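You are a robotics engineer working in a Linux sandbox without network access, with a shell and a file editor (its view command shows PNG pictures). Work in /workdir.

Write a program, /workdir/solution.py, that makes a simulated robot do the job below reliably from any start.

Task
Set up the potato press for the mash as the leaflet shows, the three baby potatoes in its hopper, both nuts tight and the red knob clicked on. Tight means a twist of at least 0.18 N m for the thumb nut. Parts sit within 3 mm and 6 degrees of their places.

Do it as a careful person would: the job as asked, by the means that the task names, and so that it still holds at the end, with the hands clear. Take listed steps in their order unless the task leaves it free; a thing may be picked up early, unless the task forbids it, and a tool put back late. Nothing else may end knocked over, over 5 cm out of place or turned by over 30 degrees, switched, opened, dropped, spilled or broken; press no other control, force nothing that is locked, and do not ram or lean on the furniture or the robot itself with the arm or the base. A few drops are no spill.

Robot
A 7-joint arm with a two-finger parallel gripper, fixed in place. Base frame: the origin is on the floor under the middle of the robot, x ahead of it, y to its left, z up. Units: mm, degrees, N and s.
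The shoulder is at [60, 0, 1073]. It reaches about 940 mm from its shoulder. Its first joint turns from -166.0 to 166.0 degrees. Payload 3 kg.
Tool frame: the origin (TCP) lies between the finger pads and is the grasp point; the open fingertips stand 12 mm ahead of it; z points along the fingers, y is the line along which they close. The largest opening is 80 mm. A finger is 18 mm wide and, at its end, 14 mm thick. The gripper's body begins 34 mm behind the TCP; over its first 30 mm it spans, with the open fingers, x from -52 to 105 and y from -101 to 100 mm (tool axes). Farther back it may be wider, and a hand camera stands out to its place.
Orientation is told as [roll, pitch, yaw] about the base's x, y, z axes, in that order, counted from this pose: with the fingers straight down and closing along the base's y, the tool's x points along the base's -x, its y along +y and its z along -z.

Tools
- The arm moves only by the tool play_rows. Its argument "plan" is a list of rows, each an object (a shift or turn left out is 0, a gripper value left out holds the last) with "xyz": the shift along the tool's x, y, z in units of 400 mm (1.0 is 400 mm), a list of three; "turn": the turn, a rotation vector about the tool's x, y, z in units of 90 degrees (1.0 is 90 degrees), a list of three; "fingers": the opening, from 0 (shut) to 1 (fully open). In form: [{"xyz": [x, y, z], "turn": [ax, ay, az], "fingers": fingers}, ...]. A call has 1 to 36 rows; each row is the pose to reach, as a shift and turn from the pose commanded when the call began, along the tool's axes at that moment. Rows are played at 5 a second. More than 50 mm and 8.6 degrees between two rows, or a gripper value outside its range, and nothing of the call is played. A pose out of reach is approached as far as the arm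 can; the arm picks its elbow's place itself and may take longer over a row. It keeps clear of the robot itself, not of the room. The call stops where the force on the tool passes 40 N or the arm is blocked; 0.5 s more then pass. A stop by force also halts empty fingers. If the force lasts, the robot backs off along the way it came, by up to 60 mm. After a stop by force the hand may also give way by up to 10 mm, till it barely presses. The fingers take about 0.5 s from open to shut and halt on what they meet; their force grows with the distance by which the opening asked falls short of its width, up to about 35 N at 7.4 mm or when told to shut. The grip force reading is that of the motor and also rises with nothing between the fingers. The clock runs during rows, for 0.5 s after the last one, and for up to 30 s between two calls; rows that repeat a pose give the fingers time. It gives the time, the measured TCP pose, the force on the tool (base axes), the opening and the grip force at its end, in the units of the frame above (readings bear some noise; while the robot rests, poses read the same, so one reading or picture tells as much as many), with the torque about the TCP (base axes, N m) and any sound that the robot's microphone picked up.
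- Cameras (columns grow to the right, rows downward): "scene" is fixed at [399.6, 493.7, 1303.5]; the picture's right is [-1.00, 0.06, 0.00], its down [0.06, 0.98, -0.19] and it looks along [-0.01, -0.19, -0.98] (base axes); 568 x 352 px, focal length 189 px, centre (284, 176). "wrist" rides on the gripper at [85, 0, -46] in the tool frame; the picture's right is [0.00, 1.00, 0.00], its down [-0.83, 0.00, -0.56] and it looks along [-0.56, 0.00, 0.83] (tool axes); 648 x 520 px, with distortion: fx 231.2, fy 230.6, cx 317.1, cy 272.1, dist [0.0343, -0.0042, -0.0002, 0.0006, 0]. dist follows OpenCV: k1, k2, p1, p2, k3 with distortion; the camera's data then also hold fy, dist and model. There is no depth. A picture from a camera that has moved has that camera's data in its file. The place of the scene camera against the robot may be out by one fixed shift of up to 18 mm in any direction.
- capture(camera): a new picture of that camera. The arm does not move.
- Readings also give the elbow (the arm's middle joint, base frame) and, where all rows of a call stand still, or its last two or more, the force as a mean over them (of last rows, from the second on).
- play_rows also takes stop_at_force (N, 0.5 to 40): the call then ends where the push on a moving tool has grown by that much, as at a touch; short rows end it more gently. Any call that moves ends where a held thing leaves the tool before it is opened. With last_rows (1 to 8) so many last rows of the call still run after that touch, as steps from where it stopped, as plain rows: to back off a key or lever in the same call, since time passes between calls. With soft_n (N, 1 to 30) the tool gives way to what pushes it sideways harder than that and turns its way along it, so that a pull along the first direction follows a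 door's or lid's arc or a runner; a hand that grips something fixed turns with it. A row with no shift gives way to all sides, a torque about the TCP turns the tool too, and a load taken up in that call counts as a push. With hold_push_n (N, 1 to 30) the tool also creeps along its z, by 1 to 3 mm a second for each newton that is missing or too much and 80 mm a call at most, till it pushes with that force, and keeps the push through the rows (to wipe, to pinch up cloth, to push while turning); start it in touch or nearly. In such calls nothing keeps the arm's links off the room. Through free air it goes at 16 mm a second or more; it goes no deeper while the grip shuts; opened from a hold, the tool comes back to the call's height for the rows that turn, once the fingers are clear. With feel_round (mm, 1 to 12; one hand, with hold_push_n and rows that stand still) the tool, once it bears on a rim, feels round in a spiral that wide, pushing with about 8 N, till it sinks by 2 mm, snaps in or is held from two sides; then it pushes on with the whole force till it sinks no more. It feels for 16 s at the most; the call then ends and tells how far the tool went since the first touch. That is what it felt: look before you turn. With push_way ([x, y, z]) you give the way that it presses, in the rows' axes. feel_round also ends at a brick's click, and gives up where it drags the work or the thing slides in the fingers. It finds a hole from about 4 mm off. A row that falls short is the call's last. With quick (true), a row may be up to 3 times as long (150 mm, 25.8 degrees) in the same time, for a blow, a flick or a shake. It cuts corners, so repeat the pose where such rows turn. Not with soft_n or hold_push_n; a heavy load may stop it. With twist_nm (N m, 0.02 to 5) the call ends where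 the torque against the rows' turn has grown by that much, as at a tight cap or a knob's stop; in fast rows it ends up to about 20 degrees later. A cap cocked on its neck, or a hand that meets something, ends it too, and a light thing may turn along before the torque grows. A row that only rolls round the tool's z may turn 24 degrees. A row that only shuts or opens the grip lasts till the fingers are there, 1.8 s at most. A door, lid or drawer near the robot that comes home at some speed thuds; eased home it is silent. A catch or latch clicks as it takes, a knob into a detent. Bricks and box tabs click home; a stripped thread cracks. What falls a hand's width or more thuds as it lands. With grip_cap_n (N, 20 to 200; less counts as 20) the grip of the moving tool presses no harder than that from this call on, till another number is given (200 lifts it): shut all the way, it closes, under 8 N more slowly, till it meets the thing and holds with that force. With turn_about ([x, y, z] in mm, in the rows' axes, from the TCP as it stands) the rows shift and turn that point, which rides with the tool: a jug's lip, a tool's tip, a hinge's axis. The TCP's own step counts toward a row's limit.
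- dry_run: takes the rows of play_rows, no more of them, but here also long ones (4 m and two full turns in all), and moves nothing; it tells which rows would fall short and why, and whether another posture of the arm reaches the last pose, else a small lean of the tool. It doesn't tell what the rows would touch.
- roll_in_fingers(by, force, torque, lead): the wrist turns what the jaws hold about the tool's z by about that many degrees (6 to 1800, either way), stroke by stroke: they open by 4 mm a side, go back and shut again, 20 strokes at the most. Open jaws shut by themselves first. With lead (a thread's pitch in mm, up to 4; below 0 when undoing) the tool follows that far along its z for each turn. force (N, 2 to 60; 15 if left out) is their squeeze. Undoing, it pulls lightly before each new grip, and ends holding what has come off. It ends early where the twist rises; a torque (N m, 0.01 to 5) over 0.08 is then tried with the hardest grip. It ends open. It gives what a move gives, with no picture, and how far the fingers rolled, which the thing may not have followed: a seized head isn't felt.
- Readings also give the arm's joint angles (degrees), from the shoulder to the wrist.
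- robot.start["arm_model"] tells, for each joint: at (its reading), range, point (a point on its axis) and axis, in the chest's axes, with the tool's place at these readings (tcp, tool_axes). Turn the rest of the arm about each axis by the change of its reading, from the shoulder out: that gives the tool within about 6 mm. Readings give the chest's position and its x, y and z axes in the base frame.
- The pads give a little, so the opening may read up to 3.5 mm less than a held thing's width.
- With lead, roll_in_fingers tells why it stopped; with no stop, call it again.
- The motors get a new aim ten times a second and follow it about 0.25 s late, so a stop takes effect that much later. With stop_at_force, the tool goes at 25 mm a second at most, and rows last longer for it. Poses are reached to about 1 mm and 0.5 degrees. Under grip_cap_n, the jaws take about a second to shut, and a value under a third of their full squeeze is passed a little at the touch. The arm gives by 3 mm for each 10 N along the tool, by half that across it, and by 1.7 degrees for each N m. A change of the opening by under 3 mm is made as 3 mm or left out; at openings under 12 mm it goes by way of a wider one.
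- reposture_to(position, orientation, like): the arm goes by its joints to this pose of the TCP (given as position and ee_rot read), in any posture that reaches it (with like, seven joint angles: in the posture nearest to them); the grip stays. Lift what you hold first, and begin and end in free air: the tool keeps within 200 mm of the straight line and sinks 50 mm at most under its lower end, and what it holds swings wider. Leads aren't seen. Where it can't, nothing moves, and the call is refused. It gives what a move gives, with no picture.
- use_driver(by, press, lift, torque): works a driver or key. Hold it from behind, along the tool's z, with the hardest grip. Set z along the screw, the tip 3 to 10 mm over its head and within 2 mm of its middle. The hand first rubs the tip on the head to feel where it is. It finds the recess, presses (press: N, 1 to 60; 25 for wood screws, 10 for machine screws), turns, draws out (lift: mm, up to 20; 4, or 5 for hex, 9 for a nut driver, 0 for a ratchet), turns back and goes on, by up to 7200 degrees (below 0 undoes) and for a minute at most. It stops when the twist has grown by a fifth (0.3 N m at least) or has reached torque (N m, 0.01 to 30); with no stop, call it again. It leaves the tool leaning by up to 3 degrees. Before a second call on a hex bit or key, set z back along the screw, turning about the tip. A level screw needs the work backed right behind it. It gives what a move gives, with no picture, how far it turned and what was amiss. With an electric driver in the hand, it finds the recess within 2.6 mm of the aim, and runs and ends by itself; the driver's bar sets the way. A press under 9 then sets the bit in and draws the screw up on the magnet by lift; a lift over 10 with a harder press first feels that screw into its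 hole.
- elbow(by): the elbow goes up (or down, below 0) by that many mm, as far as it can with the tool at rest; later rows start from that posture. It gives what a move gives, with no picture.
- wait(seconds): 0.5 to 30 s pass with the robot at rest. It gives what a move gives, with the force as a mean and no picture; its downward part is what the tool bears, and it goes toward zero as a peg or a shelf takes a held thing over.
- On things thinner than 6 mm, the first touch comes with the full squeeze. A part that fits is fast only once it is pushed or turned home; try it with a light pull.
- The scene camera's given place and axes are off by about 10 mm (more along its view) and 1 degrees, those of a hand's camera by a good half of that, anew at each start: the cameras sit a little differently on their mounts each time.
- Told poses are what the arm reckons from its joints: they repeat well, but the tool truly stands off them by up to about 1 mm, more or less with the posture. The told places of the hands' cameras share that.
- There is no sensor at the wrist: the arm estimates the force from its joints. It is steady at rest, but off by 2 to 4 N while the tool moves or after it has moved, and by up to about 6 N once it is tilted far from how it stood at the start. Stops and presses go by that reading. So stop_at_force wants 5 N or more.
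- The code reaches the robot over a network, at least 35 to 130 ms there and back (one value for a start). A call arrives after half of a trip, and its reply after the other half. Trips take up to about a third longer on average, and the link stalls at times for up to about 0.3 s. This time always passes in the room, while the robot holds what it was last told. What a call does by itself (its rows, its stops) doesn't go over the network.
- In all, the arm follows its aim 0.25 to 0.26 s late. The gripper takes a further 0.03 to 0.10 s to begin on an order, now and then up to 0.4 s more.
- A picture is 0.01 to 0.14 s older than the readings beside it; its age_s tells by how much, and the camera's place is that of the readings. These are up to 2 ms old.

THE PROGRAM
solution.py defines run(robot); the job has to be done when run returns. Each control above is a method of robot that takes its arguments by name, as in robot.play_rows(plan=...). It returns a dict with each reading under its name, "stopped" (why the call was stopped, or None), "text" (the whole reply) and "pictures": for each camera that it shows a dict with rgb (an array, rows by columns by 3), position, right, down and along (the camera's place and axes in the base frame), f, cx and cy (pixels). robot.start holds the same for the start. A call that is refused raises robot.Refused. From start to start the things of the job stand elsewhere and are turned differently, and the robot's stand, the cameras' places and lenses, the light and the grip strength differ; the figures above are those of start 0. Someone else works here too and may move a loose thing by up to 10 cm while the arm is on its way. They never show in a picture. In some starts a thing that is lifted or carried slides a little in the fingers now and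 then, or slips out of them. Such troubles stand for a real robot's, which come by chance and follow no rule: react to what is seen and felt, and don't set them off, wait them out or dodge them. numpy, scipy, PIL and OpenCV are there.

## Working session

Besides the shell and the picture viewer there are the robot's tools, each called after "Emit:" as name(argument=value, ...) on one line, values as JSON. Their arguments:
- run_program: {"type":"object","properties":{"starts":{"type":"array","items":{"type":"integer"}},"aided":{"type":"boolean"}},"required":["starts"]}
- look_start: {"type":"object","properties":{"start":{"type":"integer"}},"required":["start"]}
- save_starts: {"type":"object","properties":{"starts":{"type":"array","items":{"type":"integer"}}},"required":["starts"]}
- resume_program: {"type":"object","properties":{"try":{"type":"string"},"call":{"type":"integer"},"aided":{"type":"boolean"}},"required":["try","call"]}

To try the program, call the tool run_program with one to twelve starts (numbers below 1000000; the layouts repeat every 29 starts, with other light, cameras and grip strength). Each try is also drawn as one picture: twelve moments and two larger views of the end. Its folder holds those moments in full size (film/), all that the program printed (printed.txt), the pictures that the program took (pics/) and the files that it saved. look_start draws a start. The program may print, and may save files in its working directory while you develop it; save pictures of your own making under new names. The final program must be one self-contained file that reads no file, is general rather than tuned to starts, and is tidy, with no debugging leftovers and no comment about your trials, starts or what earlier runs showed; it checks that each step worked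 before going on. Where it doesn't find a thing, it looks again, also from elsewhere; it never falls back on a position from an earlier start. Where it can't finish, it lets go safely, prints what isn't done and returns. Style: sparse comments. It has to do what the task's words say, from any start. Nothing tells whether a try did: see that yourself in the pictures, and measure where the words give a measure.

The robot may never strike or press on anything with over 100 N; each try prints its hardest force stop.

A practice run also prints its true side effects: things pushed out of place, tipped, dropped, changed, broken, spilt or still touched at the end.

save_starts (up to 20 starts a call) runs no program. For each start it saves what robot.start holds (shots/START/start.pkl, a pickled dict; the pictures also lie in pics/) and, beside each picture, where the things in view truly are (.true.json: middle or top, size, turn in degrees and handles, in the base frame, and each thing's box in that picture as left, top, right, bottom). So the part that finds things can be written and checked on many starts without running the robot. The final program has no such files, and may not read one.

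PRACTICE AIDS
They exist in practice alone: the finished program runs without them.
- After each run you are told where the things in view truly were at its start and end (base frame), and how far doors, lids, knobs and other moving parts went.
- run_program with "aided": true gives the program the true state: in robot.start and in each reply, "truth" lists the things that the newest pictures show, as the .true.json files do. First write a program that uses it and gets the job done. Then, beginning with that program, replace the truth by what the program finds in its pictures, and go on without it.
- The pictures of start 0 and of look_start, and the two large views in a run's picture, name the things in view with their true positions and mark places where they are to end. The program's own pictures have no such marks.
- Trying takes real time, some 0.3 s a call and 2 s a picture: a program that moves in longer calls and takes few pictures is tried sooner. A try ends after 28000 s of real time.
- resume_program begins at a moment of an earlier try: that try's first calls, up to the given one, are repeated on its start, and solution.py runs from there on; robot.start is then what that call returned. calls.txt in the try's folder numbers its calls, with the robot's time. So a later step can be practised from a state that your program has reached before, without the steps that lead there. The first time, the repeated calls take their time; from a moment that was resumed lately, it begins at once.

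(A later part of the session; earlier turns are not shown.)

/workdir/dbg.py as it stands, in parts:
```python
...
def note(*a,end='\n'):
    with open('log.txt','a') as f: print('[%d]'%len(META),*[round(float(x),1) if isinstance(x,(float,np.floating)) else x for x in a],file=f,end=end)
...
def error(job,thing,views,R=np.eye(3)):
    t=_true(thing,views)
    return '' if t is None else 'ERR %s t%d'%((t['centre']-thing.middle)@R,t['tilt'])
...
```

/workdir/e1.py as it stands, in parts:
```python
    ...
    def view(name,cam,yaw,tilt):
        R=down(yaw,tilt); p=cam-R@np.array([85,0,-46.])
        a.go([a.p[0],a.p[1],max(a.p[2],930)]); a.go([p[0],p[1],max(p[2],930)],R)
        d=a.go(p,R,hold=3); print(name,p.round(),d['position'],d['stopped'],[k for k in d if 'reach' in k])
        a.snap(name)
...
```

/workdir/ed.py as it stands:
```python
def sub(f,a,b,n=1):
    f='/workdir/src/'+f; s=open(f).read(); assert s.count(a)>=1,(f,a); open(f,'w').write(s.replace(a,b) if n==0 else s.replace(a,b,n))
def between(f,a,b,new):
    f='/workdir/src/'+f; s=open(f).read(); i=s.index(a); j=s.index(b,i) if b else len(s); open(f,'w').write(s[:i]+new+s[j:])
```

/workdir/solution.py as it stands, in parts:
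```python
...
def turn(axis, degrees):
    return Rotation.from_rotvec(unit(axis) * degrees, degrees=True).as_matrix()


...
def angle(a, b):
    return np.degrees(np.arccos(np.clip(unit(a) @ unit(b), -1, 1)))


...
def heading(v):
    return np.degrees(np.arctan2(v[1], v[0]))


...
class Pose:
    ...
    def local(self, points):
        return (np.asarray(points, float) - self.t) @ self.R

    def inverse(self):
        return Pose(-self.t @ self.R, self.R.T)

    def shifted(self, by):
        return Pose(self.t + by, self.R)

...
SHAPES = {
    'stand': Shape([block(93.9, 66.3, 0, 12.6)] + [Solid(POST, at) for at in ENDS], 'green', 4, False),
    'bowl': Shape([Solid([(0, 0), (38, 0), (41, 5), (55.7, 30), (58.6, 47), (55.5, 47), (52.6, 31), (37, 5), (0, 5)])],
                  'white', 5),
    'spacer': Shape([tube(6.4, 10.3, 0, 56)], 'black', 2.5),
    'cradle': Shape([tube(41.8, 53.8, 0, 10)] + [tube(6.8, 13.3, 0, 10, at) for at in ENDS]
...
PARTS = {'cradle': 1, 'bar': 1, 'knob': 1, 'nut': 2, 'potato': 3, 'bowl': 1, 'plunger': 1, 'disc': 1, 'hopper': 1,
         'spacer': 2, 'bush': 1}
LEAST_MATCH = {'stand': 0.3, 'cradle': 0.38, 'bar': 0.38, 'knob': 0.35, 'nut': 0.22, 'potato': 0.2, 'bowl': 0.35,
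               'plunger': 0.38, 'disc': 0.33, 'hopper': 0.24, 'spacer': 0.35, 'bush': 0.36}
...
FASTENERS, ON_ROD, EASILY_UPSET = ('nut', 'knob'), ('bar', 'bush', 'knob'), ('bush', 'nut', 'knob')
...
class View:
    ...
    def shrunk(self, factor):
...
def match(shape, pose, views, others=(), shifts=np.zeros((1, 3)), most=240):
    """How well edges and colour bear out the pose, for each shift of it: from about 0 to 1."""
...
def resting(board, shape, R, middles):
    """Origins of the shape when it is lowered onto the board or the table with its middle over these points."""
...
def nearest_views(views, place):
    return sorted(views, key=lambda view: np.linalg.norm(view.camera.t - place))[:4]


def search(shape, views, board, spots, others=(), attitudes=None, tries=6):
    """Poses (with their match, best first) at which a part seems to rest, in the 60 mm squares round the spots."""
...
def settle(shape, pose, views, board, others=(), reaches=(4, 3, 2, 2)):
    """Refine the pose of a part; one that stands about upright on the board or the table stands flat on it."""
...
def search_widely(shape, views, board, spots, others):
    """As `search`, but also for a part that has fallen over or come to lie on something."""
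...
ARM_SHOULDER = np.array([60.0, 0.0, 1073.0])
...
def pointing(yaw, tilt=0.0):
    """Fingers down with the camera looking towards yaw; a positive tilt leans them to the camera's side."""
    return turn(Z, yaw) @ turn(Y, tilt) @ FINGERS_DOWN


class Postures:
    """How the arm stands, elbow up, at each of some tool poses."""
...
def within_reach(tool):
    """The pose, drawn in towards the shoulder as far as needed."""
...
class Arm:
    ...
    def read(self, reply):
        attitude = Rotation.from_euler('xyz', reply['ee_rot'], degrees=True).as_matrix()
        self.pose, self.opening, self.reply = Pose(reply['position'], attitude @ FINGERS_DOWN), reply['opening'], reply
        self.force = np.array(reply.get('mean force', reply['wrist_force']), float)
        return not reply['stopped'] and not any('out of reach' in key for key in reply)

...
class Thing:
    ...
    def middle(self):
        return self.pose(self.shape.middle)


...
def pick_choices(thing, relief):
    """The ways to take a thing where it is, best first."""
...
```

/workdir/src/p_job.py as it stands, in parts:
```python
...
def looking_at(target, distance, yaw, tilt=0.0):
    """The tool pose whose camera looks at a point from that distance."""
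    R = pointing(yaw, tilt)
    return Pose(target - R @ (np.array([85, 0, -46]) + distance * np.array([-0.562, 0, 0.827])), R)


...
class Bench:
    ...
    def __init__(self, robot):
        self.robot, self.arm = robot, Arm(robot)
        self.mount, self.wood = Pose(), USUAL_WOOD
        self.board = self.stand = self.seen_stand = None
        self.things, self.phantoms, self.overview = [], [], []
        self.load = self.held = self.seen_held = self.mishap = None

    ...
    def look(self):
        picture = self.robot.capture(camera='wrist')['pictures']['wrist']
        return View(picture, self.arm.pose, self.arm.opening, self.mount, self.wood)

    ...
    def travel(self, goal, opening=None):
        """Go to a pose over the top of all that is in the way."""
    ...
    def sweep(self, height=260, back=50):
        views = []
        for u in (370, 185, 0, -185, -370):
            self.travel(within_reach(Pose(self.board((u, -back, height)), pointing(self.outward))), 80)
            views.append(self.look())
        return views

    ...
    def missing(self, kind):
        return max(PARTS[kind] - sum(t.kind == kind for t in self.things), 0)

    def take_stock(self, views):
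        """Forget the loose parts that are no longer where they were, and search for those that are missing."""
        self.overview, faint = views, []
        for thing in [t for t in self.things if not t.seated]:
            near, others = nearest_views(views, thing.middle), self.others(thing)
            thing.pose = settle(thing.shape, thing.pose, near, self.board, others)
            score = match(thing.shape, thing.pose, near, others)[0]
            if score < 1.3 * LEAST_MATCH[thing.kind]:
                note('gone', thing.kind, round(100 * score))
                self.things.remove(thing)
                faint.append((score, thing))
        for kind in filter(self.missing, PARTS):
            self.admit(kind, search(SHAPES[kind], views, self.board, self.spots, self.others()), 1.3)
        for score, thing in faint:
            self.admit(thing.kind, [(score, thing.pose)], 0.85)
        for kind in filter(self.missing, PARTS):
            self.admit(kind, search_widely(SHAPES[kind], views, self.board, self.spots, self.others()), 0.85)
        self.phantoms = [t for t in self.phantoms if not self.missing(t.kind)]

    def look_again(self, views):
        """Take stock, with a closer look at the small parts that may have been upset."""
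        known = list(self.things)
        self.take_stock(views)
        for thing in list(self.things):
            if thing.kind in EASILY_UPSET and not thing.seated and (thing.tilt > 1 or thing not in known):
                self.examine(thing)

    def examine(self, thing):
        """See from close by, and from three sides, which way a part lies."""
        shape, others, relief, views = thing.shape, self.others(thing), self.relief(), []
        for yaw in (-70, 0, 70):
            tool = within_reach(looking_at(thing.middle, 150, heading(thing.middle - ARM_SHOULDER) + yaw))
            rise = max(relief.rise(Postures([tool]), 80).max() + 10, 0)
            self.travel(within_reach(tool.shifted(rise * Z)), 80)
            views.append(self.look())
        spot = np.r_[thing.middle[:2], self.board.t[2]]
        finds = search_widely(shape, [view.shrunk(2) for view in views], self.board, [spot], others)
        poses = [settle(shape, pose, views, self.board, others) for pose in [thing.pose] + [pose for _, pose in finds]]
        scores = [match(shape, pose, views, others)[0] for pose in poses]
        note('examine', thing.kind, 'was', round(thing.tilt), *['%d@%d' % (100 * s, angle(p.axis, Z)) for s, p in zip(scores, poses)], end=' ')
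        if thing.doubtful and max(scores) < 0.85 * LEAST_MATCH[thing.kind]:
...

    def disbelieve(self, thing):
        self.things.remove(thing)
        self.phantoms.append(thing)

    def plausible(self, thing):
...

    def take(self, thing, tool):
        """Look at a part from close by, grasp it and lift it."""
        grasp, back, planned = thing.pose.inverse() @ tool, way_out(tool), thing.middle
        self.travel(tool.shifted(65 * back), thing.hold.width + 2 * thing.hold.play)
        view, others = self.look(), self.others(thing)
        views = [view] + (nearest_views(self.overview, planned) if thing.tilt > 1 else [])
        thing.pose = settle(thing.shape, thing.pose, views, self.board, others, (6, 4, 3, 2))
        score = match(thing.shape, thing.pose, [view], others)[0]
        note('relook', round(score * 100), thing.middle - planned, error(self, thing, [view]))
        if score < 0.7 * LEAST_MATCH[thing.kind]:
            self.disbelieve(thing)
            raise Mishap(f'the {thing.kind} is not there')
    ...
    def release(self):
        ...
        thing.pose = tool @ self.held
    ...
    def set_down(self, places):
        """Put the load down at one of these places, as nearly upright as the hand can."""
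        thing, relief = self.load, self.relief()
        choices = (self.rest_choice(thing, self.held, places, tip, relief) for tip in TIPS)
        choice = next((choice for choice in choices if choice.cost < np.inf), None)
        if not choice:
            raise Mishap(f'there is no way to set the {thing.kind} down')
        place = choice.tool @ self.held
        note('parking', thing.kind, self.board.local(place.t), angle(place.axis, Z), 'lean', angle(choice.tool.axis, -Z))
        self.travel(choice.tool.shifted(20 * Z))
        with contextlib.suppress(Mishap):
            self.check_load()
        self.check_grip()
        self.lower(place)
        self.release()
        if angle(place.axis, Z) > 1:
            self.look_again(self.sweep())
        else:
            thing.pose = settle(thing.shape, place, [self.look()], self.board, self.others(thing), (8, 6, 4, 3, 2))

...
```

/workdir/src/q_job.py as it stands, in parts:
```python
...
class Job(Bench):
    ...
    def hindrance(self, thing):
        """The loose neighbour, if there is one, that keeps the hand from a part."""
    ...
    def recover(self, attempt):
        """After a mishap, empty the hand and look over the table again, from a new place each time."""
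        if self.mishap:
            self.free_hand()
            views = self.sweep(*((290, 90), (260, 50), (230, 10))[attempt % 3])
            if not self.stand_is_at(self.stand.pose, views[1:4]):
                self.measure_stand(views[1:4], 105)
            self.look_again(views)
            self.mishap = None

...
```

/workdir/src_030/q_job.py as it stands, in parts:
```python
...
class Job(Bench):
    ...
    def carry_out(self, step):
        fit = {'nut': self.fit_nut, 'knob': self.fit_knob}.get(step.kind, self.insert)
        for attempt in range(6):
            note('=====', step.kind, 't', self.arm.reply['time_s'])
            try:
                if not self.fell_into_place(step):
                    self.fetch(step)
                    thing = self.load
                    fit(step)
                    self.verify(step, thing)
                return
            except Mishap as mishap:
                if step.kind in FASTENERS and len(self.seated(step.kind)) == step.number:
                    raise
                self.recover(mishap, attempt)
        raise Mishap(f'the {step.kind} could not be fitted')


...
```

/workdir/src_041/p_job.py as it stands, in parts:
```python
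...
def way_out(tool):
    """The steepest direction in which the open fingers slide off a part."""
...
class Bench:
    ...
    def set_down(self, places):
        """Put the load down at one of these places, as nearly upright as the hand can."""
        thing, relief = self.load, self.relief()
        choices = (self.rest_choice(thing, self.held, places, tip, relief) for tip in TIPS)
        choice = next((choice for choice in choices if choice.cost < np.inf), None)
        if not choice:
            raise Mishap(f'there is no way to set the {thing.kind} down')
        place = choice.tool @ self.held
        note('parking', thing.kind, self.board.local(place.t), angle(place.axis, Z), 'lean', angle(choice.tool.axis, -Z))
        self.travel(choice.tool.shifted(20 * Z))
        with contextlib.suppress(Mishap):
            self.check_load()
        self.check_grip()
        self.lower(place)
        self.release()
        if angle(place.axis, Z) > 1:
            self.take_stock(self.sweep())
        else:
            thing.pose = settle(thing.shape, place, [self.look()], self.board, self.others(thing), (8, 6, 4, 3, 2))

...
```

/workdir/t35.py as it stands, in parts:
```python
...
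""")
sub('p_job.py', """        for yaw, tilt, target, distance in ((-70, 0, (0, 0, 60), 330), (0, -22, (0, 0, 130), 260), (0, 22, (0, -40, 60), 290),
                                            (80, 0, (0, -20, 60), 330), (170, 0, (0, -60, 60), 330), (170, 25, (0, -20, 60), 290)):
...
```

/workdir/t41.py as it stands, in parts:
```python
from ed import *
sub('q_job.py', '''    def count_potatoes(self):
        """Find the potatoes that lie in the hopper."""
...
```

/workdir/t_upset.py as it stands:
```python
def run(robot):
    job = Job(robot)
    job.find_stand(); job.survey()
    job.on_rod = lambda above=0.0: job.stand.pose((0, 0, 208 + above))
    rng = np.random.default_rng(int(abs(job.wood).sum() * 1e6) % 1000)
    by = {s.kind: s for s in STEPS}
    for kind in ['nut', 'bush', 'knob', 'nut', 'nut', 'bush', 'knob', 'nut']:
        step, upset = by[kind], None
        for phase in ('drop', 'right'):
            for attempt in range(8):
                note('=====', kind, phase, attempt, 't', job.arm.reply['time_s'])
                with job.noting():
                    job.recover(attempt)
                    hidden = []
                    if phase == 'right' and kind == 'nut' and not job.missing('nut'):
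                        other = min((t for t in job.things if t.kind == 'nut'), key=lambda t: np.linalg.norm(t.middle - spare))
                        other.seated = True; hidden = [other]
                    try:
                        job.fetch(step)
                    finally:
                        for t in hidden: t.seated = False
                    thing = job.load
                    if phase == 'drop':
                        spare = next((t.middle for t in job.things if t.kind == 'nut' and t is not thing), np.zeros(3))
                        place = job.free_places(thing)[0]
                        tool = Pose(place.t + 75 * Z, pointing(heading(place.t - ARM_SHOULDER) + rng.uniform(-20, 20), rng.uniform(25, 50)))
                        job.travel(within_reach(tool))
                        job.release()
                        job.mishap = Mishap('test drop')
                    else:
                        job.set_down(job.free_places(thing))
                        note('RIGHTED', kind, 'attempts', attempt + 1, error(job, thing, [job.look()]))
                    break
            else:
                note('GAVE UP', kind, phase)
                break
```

```bash
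cat /tmp/bash_jobs.1000/fd8659828f8c/stdout /tmp/bash_jobs.1000/fd8659828f8c/stderr
```

```text
cradle []; bar []; knob [88, 180]; nut [90, 180]; potato []; bowl [180]; plunger [114, 180]; disc [180]; hopper [51, 90, 180]; spacer [90]; bush [63, 90, 180]; 
246 (54, 55, 56) true 180 [(79, 1), (77, 176), (57, 77), (56, 82), (55, 86), (55, 84)] 5 s
246 (69, 70, 71) true 180 [(74, 2), (71, 177), (56, 76), (54, 81), (54, 79), (51, 84)] 3 s
246 (123, 124, 125) true 180 [(71, 4), (69, 178), (52, 77), (50, 79), (49, 86), (47, 87)] 2 s
248 (63, 64, 65) true 0 [(87, 0), (80, 25), (76, 66), (73, 74), (70, 42), (67, 173)] 7 s
248 (182, 183, 184) true 0 [(68, 0), (22, 174), (21, 85), (21, 81), (20, 85), (19, 83)] 3 s
250 (51, 52, 53) true 18 [(86, 19), (74, 61), (70, 79), (70, 78), (67, 81), (65, 81)] 3 s
234 (88, 89, 90) true 0 [(76, 0), (73, 51), (36, 74), (35, 88), (34, 79), (32, 180)] 8 s
248 107 true [260. -98.  15.] 90 [(44, 260, -98, 90), (43, -249, 196, 45), (34, 452, -150, 92), (34, -242, 190, 43), (33, 318, 145, 48)]
248 115 true [260. -98.  15.] 90 [(47, 259, -98, 90), (39, -245, 195, 47), (32, -245, 193, 41), (32, 381, 145, 49), (31, 302, 142, 49)]
248 35 true [ 236. -105.   13.] 63 [(43, -245, 195, 46), (34, -238, 190, 43), (33, 319, 143, 48), (33, 329, 155, 48), (32, 314, -151, 93)]
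250 99 true [-317. -104.   13.] 63 [(45, -198, 180, 44), (41, -316, -104, 64), (37, -195, 175, 45), (35, 92, -152, 92), (32, 374, 142, 48)]
250 107 true [-317. -104.   13.] 63 [(45, -202, 181, 46), (40, -198, 173, 41), (40, -316, -103, 62), (36, -211, 177, 48), (35, -198, 169, 41)]
234 38 true [ 259. -106.   13.] 63 [(42, -237, 204, 43), (41, 258, -105, 64), (40, -420, 189, 48), (35, -232, 195, 39), (34, -351, 195, 44)]
```

```bash
cd /workdir && python3 - <<'E'
exec(open('ed.py').read())
between('p_job.py',"    def take_stock(self, views):","    def disbelieve(",'''    def take_stock(self, views):
        """Forget the loose parts that are no longer where they were, and search for those that are missing."""
        self.overview, faint = views, []
        untouched = [t for t in self.things if t.seated or t is not self.handled]
        for thing in [t for t in self.things if not t.seated]:
            near, others = nearest_views(views, thing.middle), self.others(thing)
            thing.pose = settle(thing.shape, thing.pose, near, self.board, others)
            score = match(thing.shape, thing.pose, near, others)[0]
            if score < 1.3 * LEAST_MATCH[thing.kind]:
                note('gone', thing.kind, round(100 * score))
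                self.things.remove(thing)
                faint.append((thing.kind, score, thing.pose))
        for kind in filter(self.missing, PARTS):
            for score, pose in search(SHAPES[kind], views, self.board, self.spots, self.others()):
                self.admit(kind, score, pose, 1.3)
        for kind, score, pose in faint:
            self.admit(kind, score, pose, 0.85)
        for thing in [t for t in self.things if self.handled and t not in untouched and t.kind in EASILY_UPSET]:
            self.examine(thing)
        for kind in filter(self.missing, PARTS):
            for score, pose in search_widely(SHAPES[kind], views, self.board, self.spots, self.others()):
                if self.admit(kind, score, pose, 0.85) and kind in EASILY_UPSET:
                    self.examine(self.things[-1])
        self.phantoms = [t for t in self.phantoms if not self.missing(t.kind)]

    def admit(self, kind, score, pose, margin):
        thing = Thing(kind, pose, doubtful=margin < 1)
        if score > margin * LEAST_MATCH[kind] and self.missing(kind) and self.plausible(thing):
            self.things.append(thing)
            note('found', kind, round(score * 100), margin, self.board.local(thing.middle), angle(pose.axis, Z), error(self, thing, self.overview))
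        return thing in self.things

    def examine(self, thing):
        """See from close by, and from three sides, whether a small part is really there and which way it lies."""
        shape, others, relief, views = thing.shape, self.others(thing), self.relief(), []
        for yaw in (-70, 0, 70):
            tool = within_reach(looking_at(thing.middle, 150, heading(thing.middle - ARM_SHOULDER) + yaw))
            rise = max(relief.rise(Postures([tool]), 80).max() + 10, 0)
            self.travel(within_reach(tool.shifted(rise * Z)), 80)
            views.append(self.look())
        spot = np.r_[thing.middle[:2], self.board.t[2]]
        finds = search_widely(shape, [view.shrunk(2) for view in views], self.board, [spot], others)
        poses = [settle(shape, pose, views, self.board, others) for pose in [thing.pose] + [pose for _, pose in finds]]
        afloat = [pose.t[2] - resting(self.board, shape, pose.R, pose([shape.middle]))[0, 2] > 3 for pose in poses]
        scores = [match(shape, pose, views, others)[0] for pose in poses] * np.where(afloat, 0.85, 1)
        note('examine', thing.kind, 'was', round(thing.tilt), *['%d@%d' % (100 * s, angle(p.axis, Z)) for s, p in zip(scores, poses)], end=' ')
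        if thing.doubtful and scores.max() < 0.85 * LEAST_MATCH[thing.kind]:
            note('-> phantom')
            return self.disbelieve(thing)
        thing.pose, thing.doubtful = poses[scores.argmax()], scores.max() < 1.3 * LEAST_MATCH[thing.kind]
        note('->', round(thing.tilt), error(self, thing, views))

''')
sub('p_job.py',"self.look_again(self.sweep())","self.take_stock(self.sweep())")
sub('q_job.py',"self.look_again(views)","self.take_stock(views)")
sub('p_job.py',"self.load = self.held = self.seen_held = self.mishap = None","self.load = self.held = self.seen_held = self.handled = self.mishap = None")
sub('p_job.py',"""        grasp, back, planned = thing.pose.inverse() @ tool, way_out(tool), thing.middle
""","""        grasp, back, planned, self.handled = thing.pose.inverse() @ tool, way_out(tool), thing.middle, thing
""")
s=open('t_upset.py').read()
s=s.replace("['nut', 'bush', 'knob', 'nut', 'nut', 'bush', 'knob', 'nut']","['bush', 'nut', 'knob', 'bush', 'nut', 'knob', 'nut']").replace("range(8):","range(6):")
s=s.replace("""                        job.travel(within_reach(tool))
                        job.release()
""","""                        job.travel(within_reach(tool))
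                        job.release()
""").replace("""                        tool = Pose(place.t + 75 * Z, pointing(heading(place.t - ARM_SHOULDER) + rng.uniform(-20, 20), rng.uniform(25, 50)))
""","""                        tool = Pose(place.t + rng.uniform(75, 110) * Z, pointing(heading(place.t - ARM_SHOULDER) + rng.uniform(-20, 20), rng.uniform(45, 66)))
""")
open('t_upset.py','w').write(s)
E
cat > lg2.sh <<'E'
#!/bin/bash
for d in runs/$1_*; do echo "## $d"; grep -E "examine|RIGHTED|GAVE UP|MISHAP|FORCE" $d/log.txt | sed -e "s/{'stopped': .*//" -e 's/  */ /g' -e 's/ \[[0-9]*\] ->/ ->/' | python3 -c "
import sys,re
for l in sys.stdin:
    l=l.rstrip()
    m=re.match(r'(\[\d+\]) examine (\w+ was \d+) (.*) (->.*)',l)
    if m:
        best={}
        for x in m[3].split():
            s,t=map(int,x.split('@')); k=round(t/30)*30; best[k]=max(best.get(k,0),s)
        l=m[1]+' '+m[2]+' '+' '.join(f'{s}@{k}' for k,s in sorted(best.items(),key=lambda e:-e[1])[:2])+' '+m[4]
    l=re.sub(r'ERR \[(.*?)\]',lambda m:'e%.0f'%sum(float(x)**2 for x in m[1].split())**.5,l)
    print(l[:100])
" | head -${2:-40}; done
E
chmod +x lg2.sh; ./mk.sh t_upset.py && python3 -c "import ast;ast.parse(open('solution.py').read());print('ok')"; grep -n "admit(\|look_again" src/*.py
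```

```text
ok
src/p_job.py:185:                self.admit(kind, score, pose, 1.3)
src/p_job.py:187:            self.admit(kind, score, pose, 0.85)
src/p_job.py:192:                if self.admit(kind, score, pose, 0.85) and kind in EASILY_UPSET:
src/p_job.py:196:    def admit(self, kind, score, pose, margin):
```

Emit:
run_program(starts=[246,249,252,253], aided=true)

```text
start 246: the program ran to its end; ended at 1454 s after 765 calls; force stops 0; side effects: none; picture: runs/044_start246/film.png
truly, at the start (base frame, mm): catch bowl middle [198.0, 739.0, 815.0], turned -45.0 degrees; black spacer middle [415.0, 272.0, 820.0], turned -9.0 degrees; black spacer middle [568.0, 434.0, 820.0], turned 118.0 degrees; hopper cradle middle [628.0, 324.0, 797.0], turned -45.0 degrees; steel hopper middle [334.0, 610.0, 829.0], turned -45.0 degrees; ricing disc middle [83.0, 648.0, 804.0], turned -175.0 degrees; boiled baby potato middle [166.0, 527.0, 806.0], turned -47.0 degrees; boiled baby potato middle [250.0, 534.0, 806.0], turned 23.0 degrees; boiled baby potato middle [246.0, 471.0, 806.0], turned 92.0 degrees; plunger middle [691.0, 176.0, 838.0], turned -45.0 degrees; cross bar middle [545.0, 255.0, 798.0], turned -45.0 degrees; guide bush middle [756.0, 83.0, 790.0], turned 68.0 degrees; thumb nut middle [638.0, 21.0, 787.0], turned 24.0 degrees; thumb nut middle [701.0, 55.0, 787.0], turned -88.0 degrees; palm knob middle [760.0, 244.0, 805.0], turned -45.0 degrees; press stand middle [423.0, 423.0, 881.0], turned -45.0 degrees
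truly, at the end (base frame, mm): catch bowl middle [198.0, 739.0, 815.0], turned -45.0 degrees; black spacer middle [415.0, 272.0, 820.0], turned -9.0 degrees; black spacer middle [568.0, 434.0, 820.0], turned 118.0 degrees; hopper cradle middle [628.0, 324.0, 797.0], turned -45.0 degrees; steel hopper middle [334.0, 610.0, 829.0], turned -45.0 degrees; ricing disc middle [83.0, 648.0, 804.0], turned -175.0 degrees; boiled baby potato middle [166.0, 527.0, 806.0], turned -47.0 degrees; boiled baby potato middle [250.0, 534.0, 806.0], turned 23.0 degrees; boiled baby potato middle [246.0, 471.0, 806.0], turned 92.0 degrees; plunger middle [691.0, 176.0, 838.0], turned -45.0 degrees; cross bar middle [545.0, 255.0, 798.0], turned -45.0 degrees; guide bush middle [607.0, 98.0, 801.0], turned 114.0 degrees; thumb nut middle [508.0, 197.0, 799.0], turned 132.0 degrees; palm knob middle [865.0, 283.0, 793.0], turned 146.0 degrees; press stand middle [423.0, 423.0, 881.0], turned -45.0 degrees; long pastry board middle [423.0, 423.0, 786.0], turned -45.0 degrees

start 249: the program ran to its end; ended at 1459 s after 649 calls; force stops 0; side effects: press nut0 on the floor; press nut1 on the floor; press knob on the floor; picture: runs/044_start249/film.png
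truly, at the start (base frame, mm): catch bowl middle [331.0, 748.0, 815.0], turned -45.0 degrees; black spacer middle [471.0, 315.0, 820.0], turned -135.0 degrees; black spacer middle [513.0, 337.0, 820.0], turned 92.0 degrees; hopper cradle middle [734.0, 359.0, 797.0], turned -45.0 degrees; steel hopper middle [441.0, 646.0, 829.0], turned -45.0 degrees; ricing disc middle [154.0, 686.0, 803.0], turned -76.0 degrees; boiled baby potato middle [272.0, 562.0, 806.0], turned -47.0 degrees; boiled baby potato middle [356.0, 569.0, 806.0], turned 23.0 degrees; boiled baby potato middle [352.0, 506.0, 806.0], turned 92.0 degrees; plunger middle [798.0, 211.0, 838.0], turned -45.0 degrees; cross bar middle [651.0, 291.0, 798.0], turned -45.0 degrees; guide bush middle [639.0, 207.0, 801.0], turned -45.0 degrees; thumb nut middle [683.0, 163.0, 799.0], turned -45.0 degrees; thumb nut middle [737.0, 47.0, 787.0], turned 104.0 degrees; palm knob middle [818.0, 80.0, 793.0], turned -151.0 degrees; press stand middle [529.0, 458.0, 881.0], turned -45.0 degrees
truly, at the end (base frame, mm): catch bowl middle [331.0, 748.0, 815.0], turned -45.0 degrees; black spacer middle [471.0, 315.0, 820.0], turned -135.0 degrees; black spacer middle [513.0, 337.0, 820.0], turned 92.0 degrees; hopper cradle middle [734.0, 359.0, 797.0], turned -45.0 degrees; steel hopper middle [441.0, 646.0, 829.0], turned -45.0 degrees; ricing disc middle [154.0, 687.0, 803.0], turned -76.0 degrees; boiled baby potato middle [272.0, 562.0, 806.0], turned -47.0 degrees; boiled baby potato middle [356.0, 569.0, 806.0], turned 23.0 degrees; boiled baby potato middle [352.0, 506.0, 806.0], turned 92.0 degrees; plunger middle [798.0, 211.0, 838.0], turned -45.0 degrees; cross bar middle [651.0, 291.0, 798.0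], turned -45.0 degrees; guide bush middle [643.0, 204.0, 801.0], turned -107.0 degrees; palm knob middle [484.0, -20.0, 13.0], turned 97.0 degrees; press leaflet middle [570.0, 836.0, 913.0], turned -55.0 degrees; press stand middle [529.0, 458.0, 881.0], turned -45.0 degrees; long pastry board middle [529.0, 458.0, 786.0], turned -45.0 degrees

start 252: the program ran to its end; ended at 1267 s after 653 calls; force stops 0; side effects: none; picture: runs/044_start252/film.png
truly, at the start (base frame, mm): catch bowl middle [237.0, 740.0, 815.0], turned -59.0 degrees; black spacer middle [499.0, 218.0, 820.0], turned -40.0 degrees; black spacer middle [452.0, 231.0, 820.0], turned 52.0 degrees; hopper cradle middle [663.0, 289.0, 797.0], turned -45.0 degrees; steel hopper middle [370.0, 575.0, 829.0], turned -45.0 degrees; ricing disc middle [119.0, 585.0, 804.0], turned -55.0 degrees; boiled baby potato middle [201.0, 492.0, 806.0], turned -47.0 degrees; boiled baby potato middle [285.0, 499.0, 806.0], turned 23.0 degrees; boiled baby potato middle [282.0, 436.0, 806.0], turned 92.0 degrees; plunger middle [727.0, 140.0, 838.0], turned -45.0 degrees; cross bar middle [580.0, 220.0, 798.0], turned -45.0 degrees; guide bush middle [728.0, 0.0, 790.0], turned -166.0 degrees; thumb nut middle [612.0, 92.0, 799.0], turned -45.0 degrees; thumb nut middle [655.0, 50.0, 799.0], turned -45.0 degrees; palm knob middle [800.0, 84.0, 793.0], turned 47.0 degrees; press stand middle [458.0, 388.0, 881.0], turned -45.0 degrees
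truly, at the end (base frame, mm): catch bowl middle [237.0, 740.0, 815.0], turned -59.0 degrees; black spacer middle [499.0, 218.0, 820.0], turned -40.0 degrees; black spacer middle [452.0, 231.0, 820.0], turned 52.0 degrees; hopper cradle middle [663.0, 289.0, 797.0], turned -45.0 degrees; steel hopper middle [370.0, 575.0, 829.0], turned -45.0 degrees; ricing disc middle [119.0, 585.0, 804.0], turned -55.0 degrees; boiled baby potato middle [201.0, 492.0, 806.0], turned -47.0 degrees; boiled baby potato middle [285.0, 499.0, 806.0], turned 23.0 degrees; boiled baby potato middle [282.0, 436.0, 806.0], turned 92.0 degrees; plunger middle [727.0, 140.0, 838.0], turned -45.0 degrees; cross bar middle [580.0, 220.0, 798.0], turned -45.0 degrees; guide bush middle [558.0, 147.0, 801.0], turned -104.0 degrees; thumb nut middle [612.0, 92.0, 799.0], turned -45.0 degrees; thumb nut middle [656.0, 49.0, 799.0], turned 50.0 degrees; palm knob middle [218.0, 600.0, 805.0], turned -92.0 degrees; serving spoon middle [993.0, 170.0, 845.0], turned -89.0 degrees

start 253: the program ran to its end; ended at 6331 s after 2460 calls; force stops 0; side effects: press bush on the floor; press nut0 on the floor; press nut1 on the floor; press knob on the floor; picture: runs/044_start253/film.png
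truly, at the start (base frame, mm): catch bowl middle [328.0, 740.0, 815.0], turned 142.0 degrees; black spacer middle [523.0, 313.0, 820.0], turned -1.0 degrees; black spacer middle [631.0, 246.0, 820.0], turned 157.0 degrees; hopper cradle middle [769.0, 324.0, 797.0], turned -45.0 degrees; steel hopper middle [476.0, 610.0, 829.0], turned -45.0 degrees; ricing disc middle [227.0, 634.0, 804.0], turned 7.0 degrees; boiled baby potato middle [307.0, 527.0, 806.0], turned -47.0 degrees; boiled baby potato middle [392.0, 534.0, 806.0], turned 23.0 degrees; boiled baby potato middle [388.0, 471.0, 806.0], turned 92.0 degrees; plunger middle [828.0, 28.0, 826.0], turned 52.0 degrees; cross bar middle [686.0, 256.0, 798.0], turned -45.0 degrees; guide bush middle [674.0, 172.0, 801.0], turned -45.0 degrees; thumb nut middle [584.0, 225.0, 799.0], turned 107.0 degrees; thumb nut middle [761.0, 85.0, 799.0], turned -45.0 degrees; palm knob middle [938.0, 128.0, 793.0], turned 131.0 degrees
truly, at the end (base frame, mm): catch bowl middle [328.0, 740.0, 815.0], turned 142.0 degrees; black spacer middle [523.0, 313.0, 820.0], turned -1.0 degrees; black spacer middle [631.0, 246.0, 820.0], turned 157.0 degrees; hopper cradle middle [769.0, 324.0, 797.0], turned -45.0 degrees; steel hopper middle [476.0, 610.0, 829.0], turned -45.0 degrees; ricing disc middle [227.0, 634.0, 804.0], turned 7.0 degrees; boiled baby potato middle [307.0, 527.0, 806.0], turned -47.0 degrees; boiled baby potato middle [392.0, 534.0, 806.0], turned 23.0 degrees; boiled baby potato middle [388.0, 471.0, 806.0], turned 92.0 degrees; plunger middle [828.0, 28.0, 826.0], turned 52.0 degrees; cross bar middle [686.0, 256.0, 798.0], turned -45.0 degrees; press leaflet middle [614.0, 781.0, 913.0], turned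 -48.0 degrees; press stand middle [564.0, 423.0, 881.0], turned -45.0 degrees; long pastry board middle [564.0, 423.0, 786.0], turned -45.0 degrees; measuring jug middle [834.0, 504.0, 833.0], turned -20.0 degrees
```

```bash
cd /workdir && cp sol_041.py solution.py && ./lg2.sh 044 44
```

```text
## runs/044_start246
[23] bush was 91 58@90 29@0 -> 90 e0 t90
[25] MISHAP the bush is not held as planned at [348.1 -77.4 29.3]
[33] bush was 92 58@90 33@30 -> 89 e1 t90
[44] bush was 0 72@0 50@30 -> 0 e1 t0
[49] RIGHTED bush attempts 2 e1 t0
[59] nut was 0 73@0 55@30 -> 0 e1 t0
[64] RIGHTED nut attempts 1 e1 t0
[74] knob was 7 85@60 81@180 -> 61 e9 t180
[74] MISHAP there is no way to move the knob at [383. 153.9 220. ]
[79] MISHAP there is no way to move the knob at [-370.2 -50.1 260.1]
[84] MISHAP there is no way to move the knob at [-370. -11.3 229.6]
[89] MISHAP there is no way to move the knob at [-370.3 -90. 290.1]
[94] MISHAP there is no way to move the knob at [-370.4 -49.8 259.1]
[99] MISHAP there is no way to move the knob at [-369.5 -10.3 228.6]
[99] GAVE UP knob right
[114] bush was 42 13@30 9@60 -> phantom
[117] bush was 64 54@60 22@30 -> 61 e1 t63
[126] RIGHTED bush attempts 1 e1 t0
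[136] nut was 0 0@0 -> 0 e80 t0
[137] MISHAP the nut is not there at [ 207.4 -117.8 81. ]
[145] nut was 0 71@0 46@180 -> 0 e1 t0
[150] RIGHTED nut attempts 2 e1 t0
[150] MISHAP there is no way to move the knob at [ 259.7 -100.1 76. ]
[158] nut was 0 73@0 54@30 -> 0 e1 t0
[158] MISHAP there is no way to move the knob at [259.6 -99.6 84.9]
[166] nut was 0 73@0 58@30 -> 0 e1 t0
[166] MISHAP there is no way to move the knob at [ 259.6 -100.4 84.8]
[174] nut was 0 74@0 54@30 -> 0 e1 t0
[174] MISHAP there is no way to move the knob at [259.8 -99.6 85.4]
[182] nut was 0 73@0 53@30 -> 0 e1 t0
[182] MISHAP there is no way to move the knob at [259.6 -99.6 85. ]
[190] nut was 0 74@0 55@30 -> 0 e1 t0
[190] MISHAP there is no way to move the knob at [259.6 -99.6 85.3]
[190] GAVE UP knob drop
[198] nut was 0 74@0 56@30 -> 0 e1 t0
[200] MISHAP stopped in row 6: the held thing left the tool; the commanded pose is now the measured 
[208] nut was 0 73@0 53@30 -> 0 e1 t0
[218] nut was 0 74@0 56@30 -> 0 e1 t0
[220] MISHAP stopped in row 6: the held thing left the tool; the commanded pose is now the measured 
[228] nut was 0 75@0 58@30 -> 0 e1 t0
[233] RIGHTED nut attempts 2 e1 t0
## runs/044_start249
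[23] bush was 90 57@90 30@30 -> 91 e2 t90
[34] bush was 0 72@0 58@30 -> 0 e2 t0
[39] RIGHTED bush attempts 1 e3 t0
[51] RIGHTED nut attempts 1 e2 t0
[58] MISHAP the knob is not to be seen at [-369.7 -90.1 290.6]
[63] MISHAP the knob is not to be seen at [-370.4 -49.3 259.1]
[68] MISHAP the knob is not to be seen at [-369.8 -10.1 229.9]
[73] MISHAP the knob is not to be seen at [-370.2 -90.9 290.3]
[78] MISHAP the knob is not to be seen at [-369.4 -50.2 260.3]
[83] MISHAP the knob is not to be seen at [-370. -9.9 229.4]
[83] GAVE UP knob right
[98] bush was 90 57@90 31@60 -> 90 e2 t90
[109] bush was 0 75@0 52@30 -> 0 e3 t0
[114] RIGHTED bush attempts 1 e2 t0
[121] MISHAP the nut is not to be seen at [-369.4 -89.7 290.6]
[126] MISHAP the nut is not to be seen at [-369.8 -51.2 259.3]
[131] MISHAP the nut is not to be seen at [-369.7 -10.5 229.2]
[136] MISHAP the nut is not to be seen at [-369.7 -89.9 289.6]
[141] MISHAP the nut is not to be seen at [-369.8 -50.5 260.2]
[146] MISHAP the nut is not to be seen at [-369.4 -9.5 229.4]
[146] GAVE UP nut right
[151] MISHAP the knob is not to be seen at [-370.1 -91.1 289.6]
[156] MISHAP the knob is not to be seen at [-370.2 -50.5 259.8]
[161] MISHAP the knob is not to be seen at [-370.3 -9.5 230.1]
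[166] MISHAP the knob is not to be seen at [-370. -90.1 289.9]
[171] MISHAP the knob is not to be seen at [-369.9 -50.4 260.6]
[176] MISHAP the knob is not to be seen at [-369.7 -9.5 229.7]
[176] GAVE UP knob drop
[181] MISHAP the nut is not to be seen at [-370.1 -89.8 289.2]
[186] MISHAP the nut is not to be seen at [-370.1 -50.7 260.3]
[191] MISHAP the nut is not to be seen at [-370.2 -11. 230.1]
[196] MISHAP the nut is not to be seen at [-369.9 -89. 290.9]
[201] MISHAP the nut is not to be seen at [-370.4 -49.8 260.6]
[206] MISHAP the nut is not to be seen at [-369.8 -10.3 229.3]
[206] GAVE UP nut drop
## runs/044_start252
[23] bush was 90 56@90 32@60 -> 90 e1 t90
[34] bush was 0 75@0 56@30 -> 0 e1 t0
[39] RIGHTED bush attempts 1 e1 t0
[49] nut was 0 70@0 55@30 -> 0 e1 t0
[54] RIGHTED nut attempts 1 e0 t0
[64] knob was 0 74@180 64@0 -> 178 e1 t180
[75] knob was 0 72@180 61@0 -> 178 e1 t180
[86] knob was 3 69@180 61@60 -> 178 e1 t180
[97] knob was 90 67@90 37@30 -> 89 e0 t90
[108] knob was 0 78@0 62@60 -> 0 e1 t0
[108] MISHAP there is no way to take the knob at [-301.8 -26.8 91. ]
[118] RIGHTED knob attempts 2 e1 t0
[128] bush was 90 59@90 33@0 -> 89 e1 t90
[139] bush was 0 76@0 53@30 -> 0 e1 t0
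[144] RIGHTED bush attempts 1 e1 t0
[154] nut was 7 67@0 53@30 -> 0 e0 t0
[159] RIGHTED nut attempts 1 e1 t0
[169] knob was 0 79@0 62@180 -> 0 e0 t0
[174] RIGHTED knob attempts 1 e0 t0
[184] nut was 0 69@0 53@30 -> 0 e1 t0
[189] RIGHTED nut attempts 1 e1 t0
## runs/044_start253
[23] bush was 45 27@60 15@90 -> phantom
[26] bush was 40 22@60 13@90 -> phantom
[29] bush was 93 18@60 11@0 -> phantom
[32] bush was 47 22@30 15@60 -> phantom
[35] bush was 43 25@90 21@30 -> phantom
[38] bush was 47 21@30 12@0 -> phantom
[38] MISHAP the bush is not to be seen at [283.2 68.9 84.9]
[46] bush was 44 26@90 19@30 -> phantom
[49] bush was 46 21@60 11@90 -> phantom
[52] bush was 43 27@60 21@30 -> phantom
[55] bush was 48 18@30 10@60 -> phantom
[58] bush was 48 19@30 18@60 -> phantom
[58] MISHAP the bush is not to be seen at [270.7 75.1 93.6]
[66] bush was 47 21@60 15@90 -> phantom
[69] bush was 42 23@60 15@30 -> phantom
[69] MISHAP the bush is not to be seen at [-213.9 126.4 140.6]
[77] bush was 44 21@60 15@90 -> phantom
[80] bush was 41 30@60 15@90 -> 52 e2390 t90
[80] MISHAP there is no way to move the bush at [-211.1 126.3 139.9]
[88] bush was 45 29@60 4@0 -> phantom
[91] bush was 45 25@90 19@30 -> phantom
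[94] bush was 40 26@60 12@90 -> phantom
[97] bush was 86 21@60 12@0 -> phantom
[100] bush was 87 18@60 11@0 -> phantom
[103] bush was 49 19@60 17@30 -> phantom
[103] MISHAP the bush is not to be seen at [272.9 73.9 91.6]
[111] bush was 46 26@60 15@90 -> phantom
[114] bush was 43 26@90 23@30 -> phantom
[117] bush was 49 19@90 15@0 -> phantom
[120] bush was 49 19@30 12@60 -> phantom
[120] MISHAP the bush is not to be seen at [324.8 47.4 88. ]
[120] GAVE UP bush right
[128] bush was 44 27@60 13@90 -> phantom
[131] bush was 42 18@60 13@30 -> phantom
[134] bush was 43 25@90 19@60 -> phantom
[137] bush was 93 20@60 10@0 -> phantom
[140] bush was 48 20@60 20@30 -> phantom
[143] bush was 47 19@30 13@90 -> phantom
[146] bush was 92 19@60 10@90 -> phantom
[149] bush was 93 24@60 15@90 -> phantom
[152] bush was 93 23@60 11@90 -> phantom
[162] bush was 45 19@60 12@90 -> phantom
[165] bush was 44 26@90 18@60 -> phantom
[168] bush was 93 17@60 11@0 -> phantomException ignored on flushing sys.stdout:
BrokenPipeError: [Errno 32] Broken pipe
```

```bash
cd /workdir && python3 - <<'E'
exec(open('ed.py').read())
sub('p_job.py',"if thing.doubtful and scores.max() < 0.85 * LEAST_MATCH[thing.kind]:","if thing.doubtful and scores.max() < LEAST_MATCH[thing.kind]:")
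E
cat > t_h.py <<'E'
exec(open('dev.py').read())
class J(Job):
    def __init__(s): s.load=None
j=J(); j.board=b=Pose([494,494,792],turn(Z,-45)); j.stand=Thing('stand',b,True)
for name,others in (('alone',[]),('beside plunger',[('plunger',(250,-5,0))]),('between',[('knob',(250,-25,0)),('spacer',(278,-60,0))]),('by hopper',[('hopper',(250,4,0))])):
    nut=Thing('nut',Pose(b((250,-62,0)))); j.things=[j.stand,nut]+[Thing(k,Pose(b(p))) for k,p in others]
    h=j.hindrance(nut); print(name,len(pick_choices(nut,j.relief(nut))),h and h.kind)
E
python3 t_h.py; python3 final.py && cp solution.py sol_045.py && cp -r src src_045 && python3 -c "import ast;ast.parse(open('solution.py').read());print('ok')"; diff sol_041.py solution.py | grep -c '^[<>]'; grep -n "note(\|truth\|open(" solution.py; wc -l solution.py
```

```text
alone 598 None
beside plunger 20 None
between 0 spacer
by hopper 4 None
unused global _
1670 lines
ok
87
1669 solution.py
```

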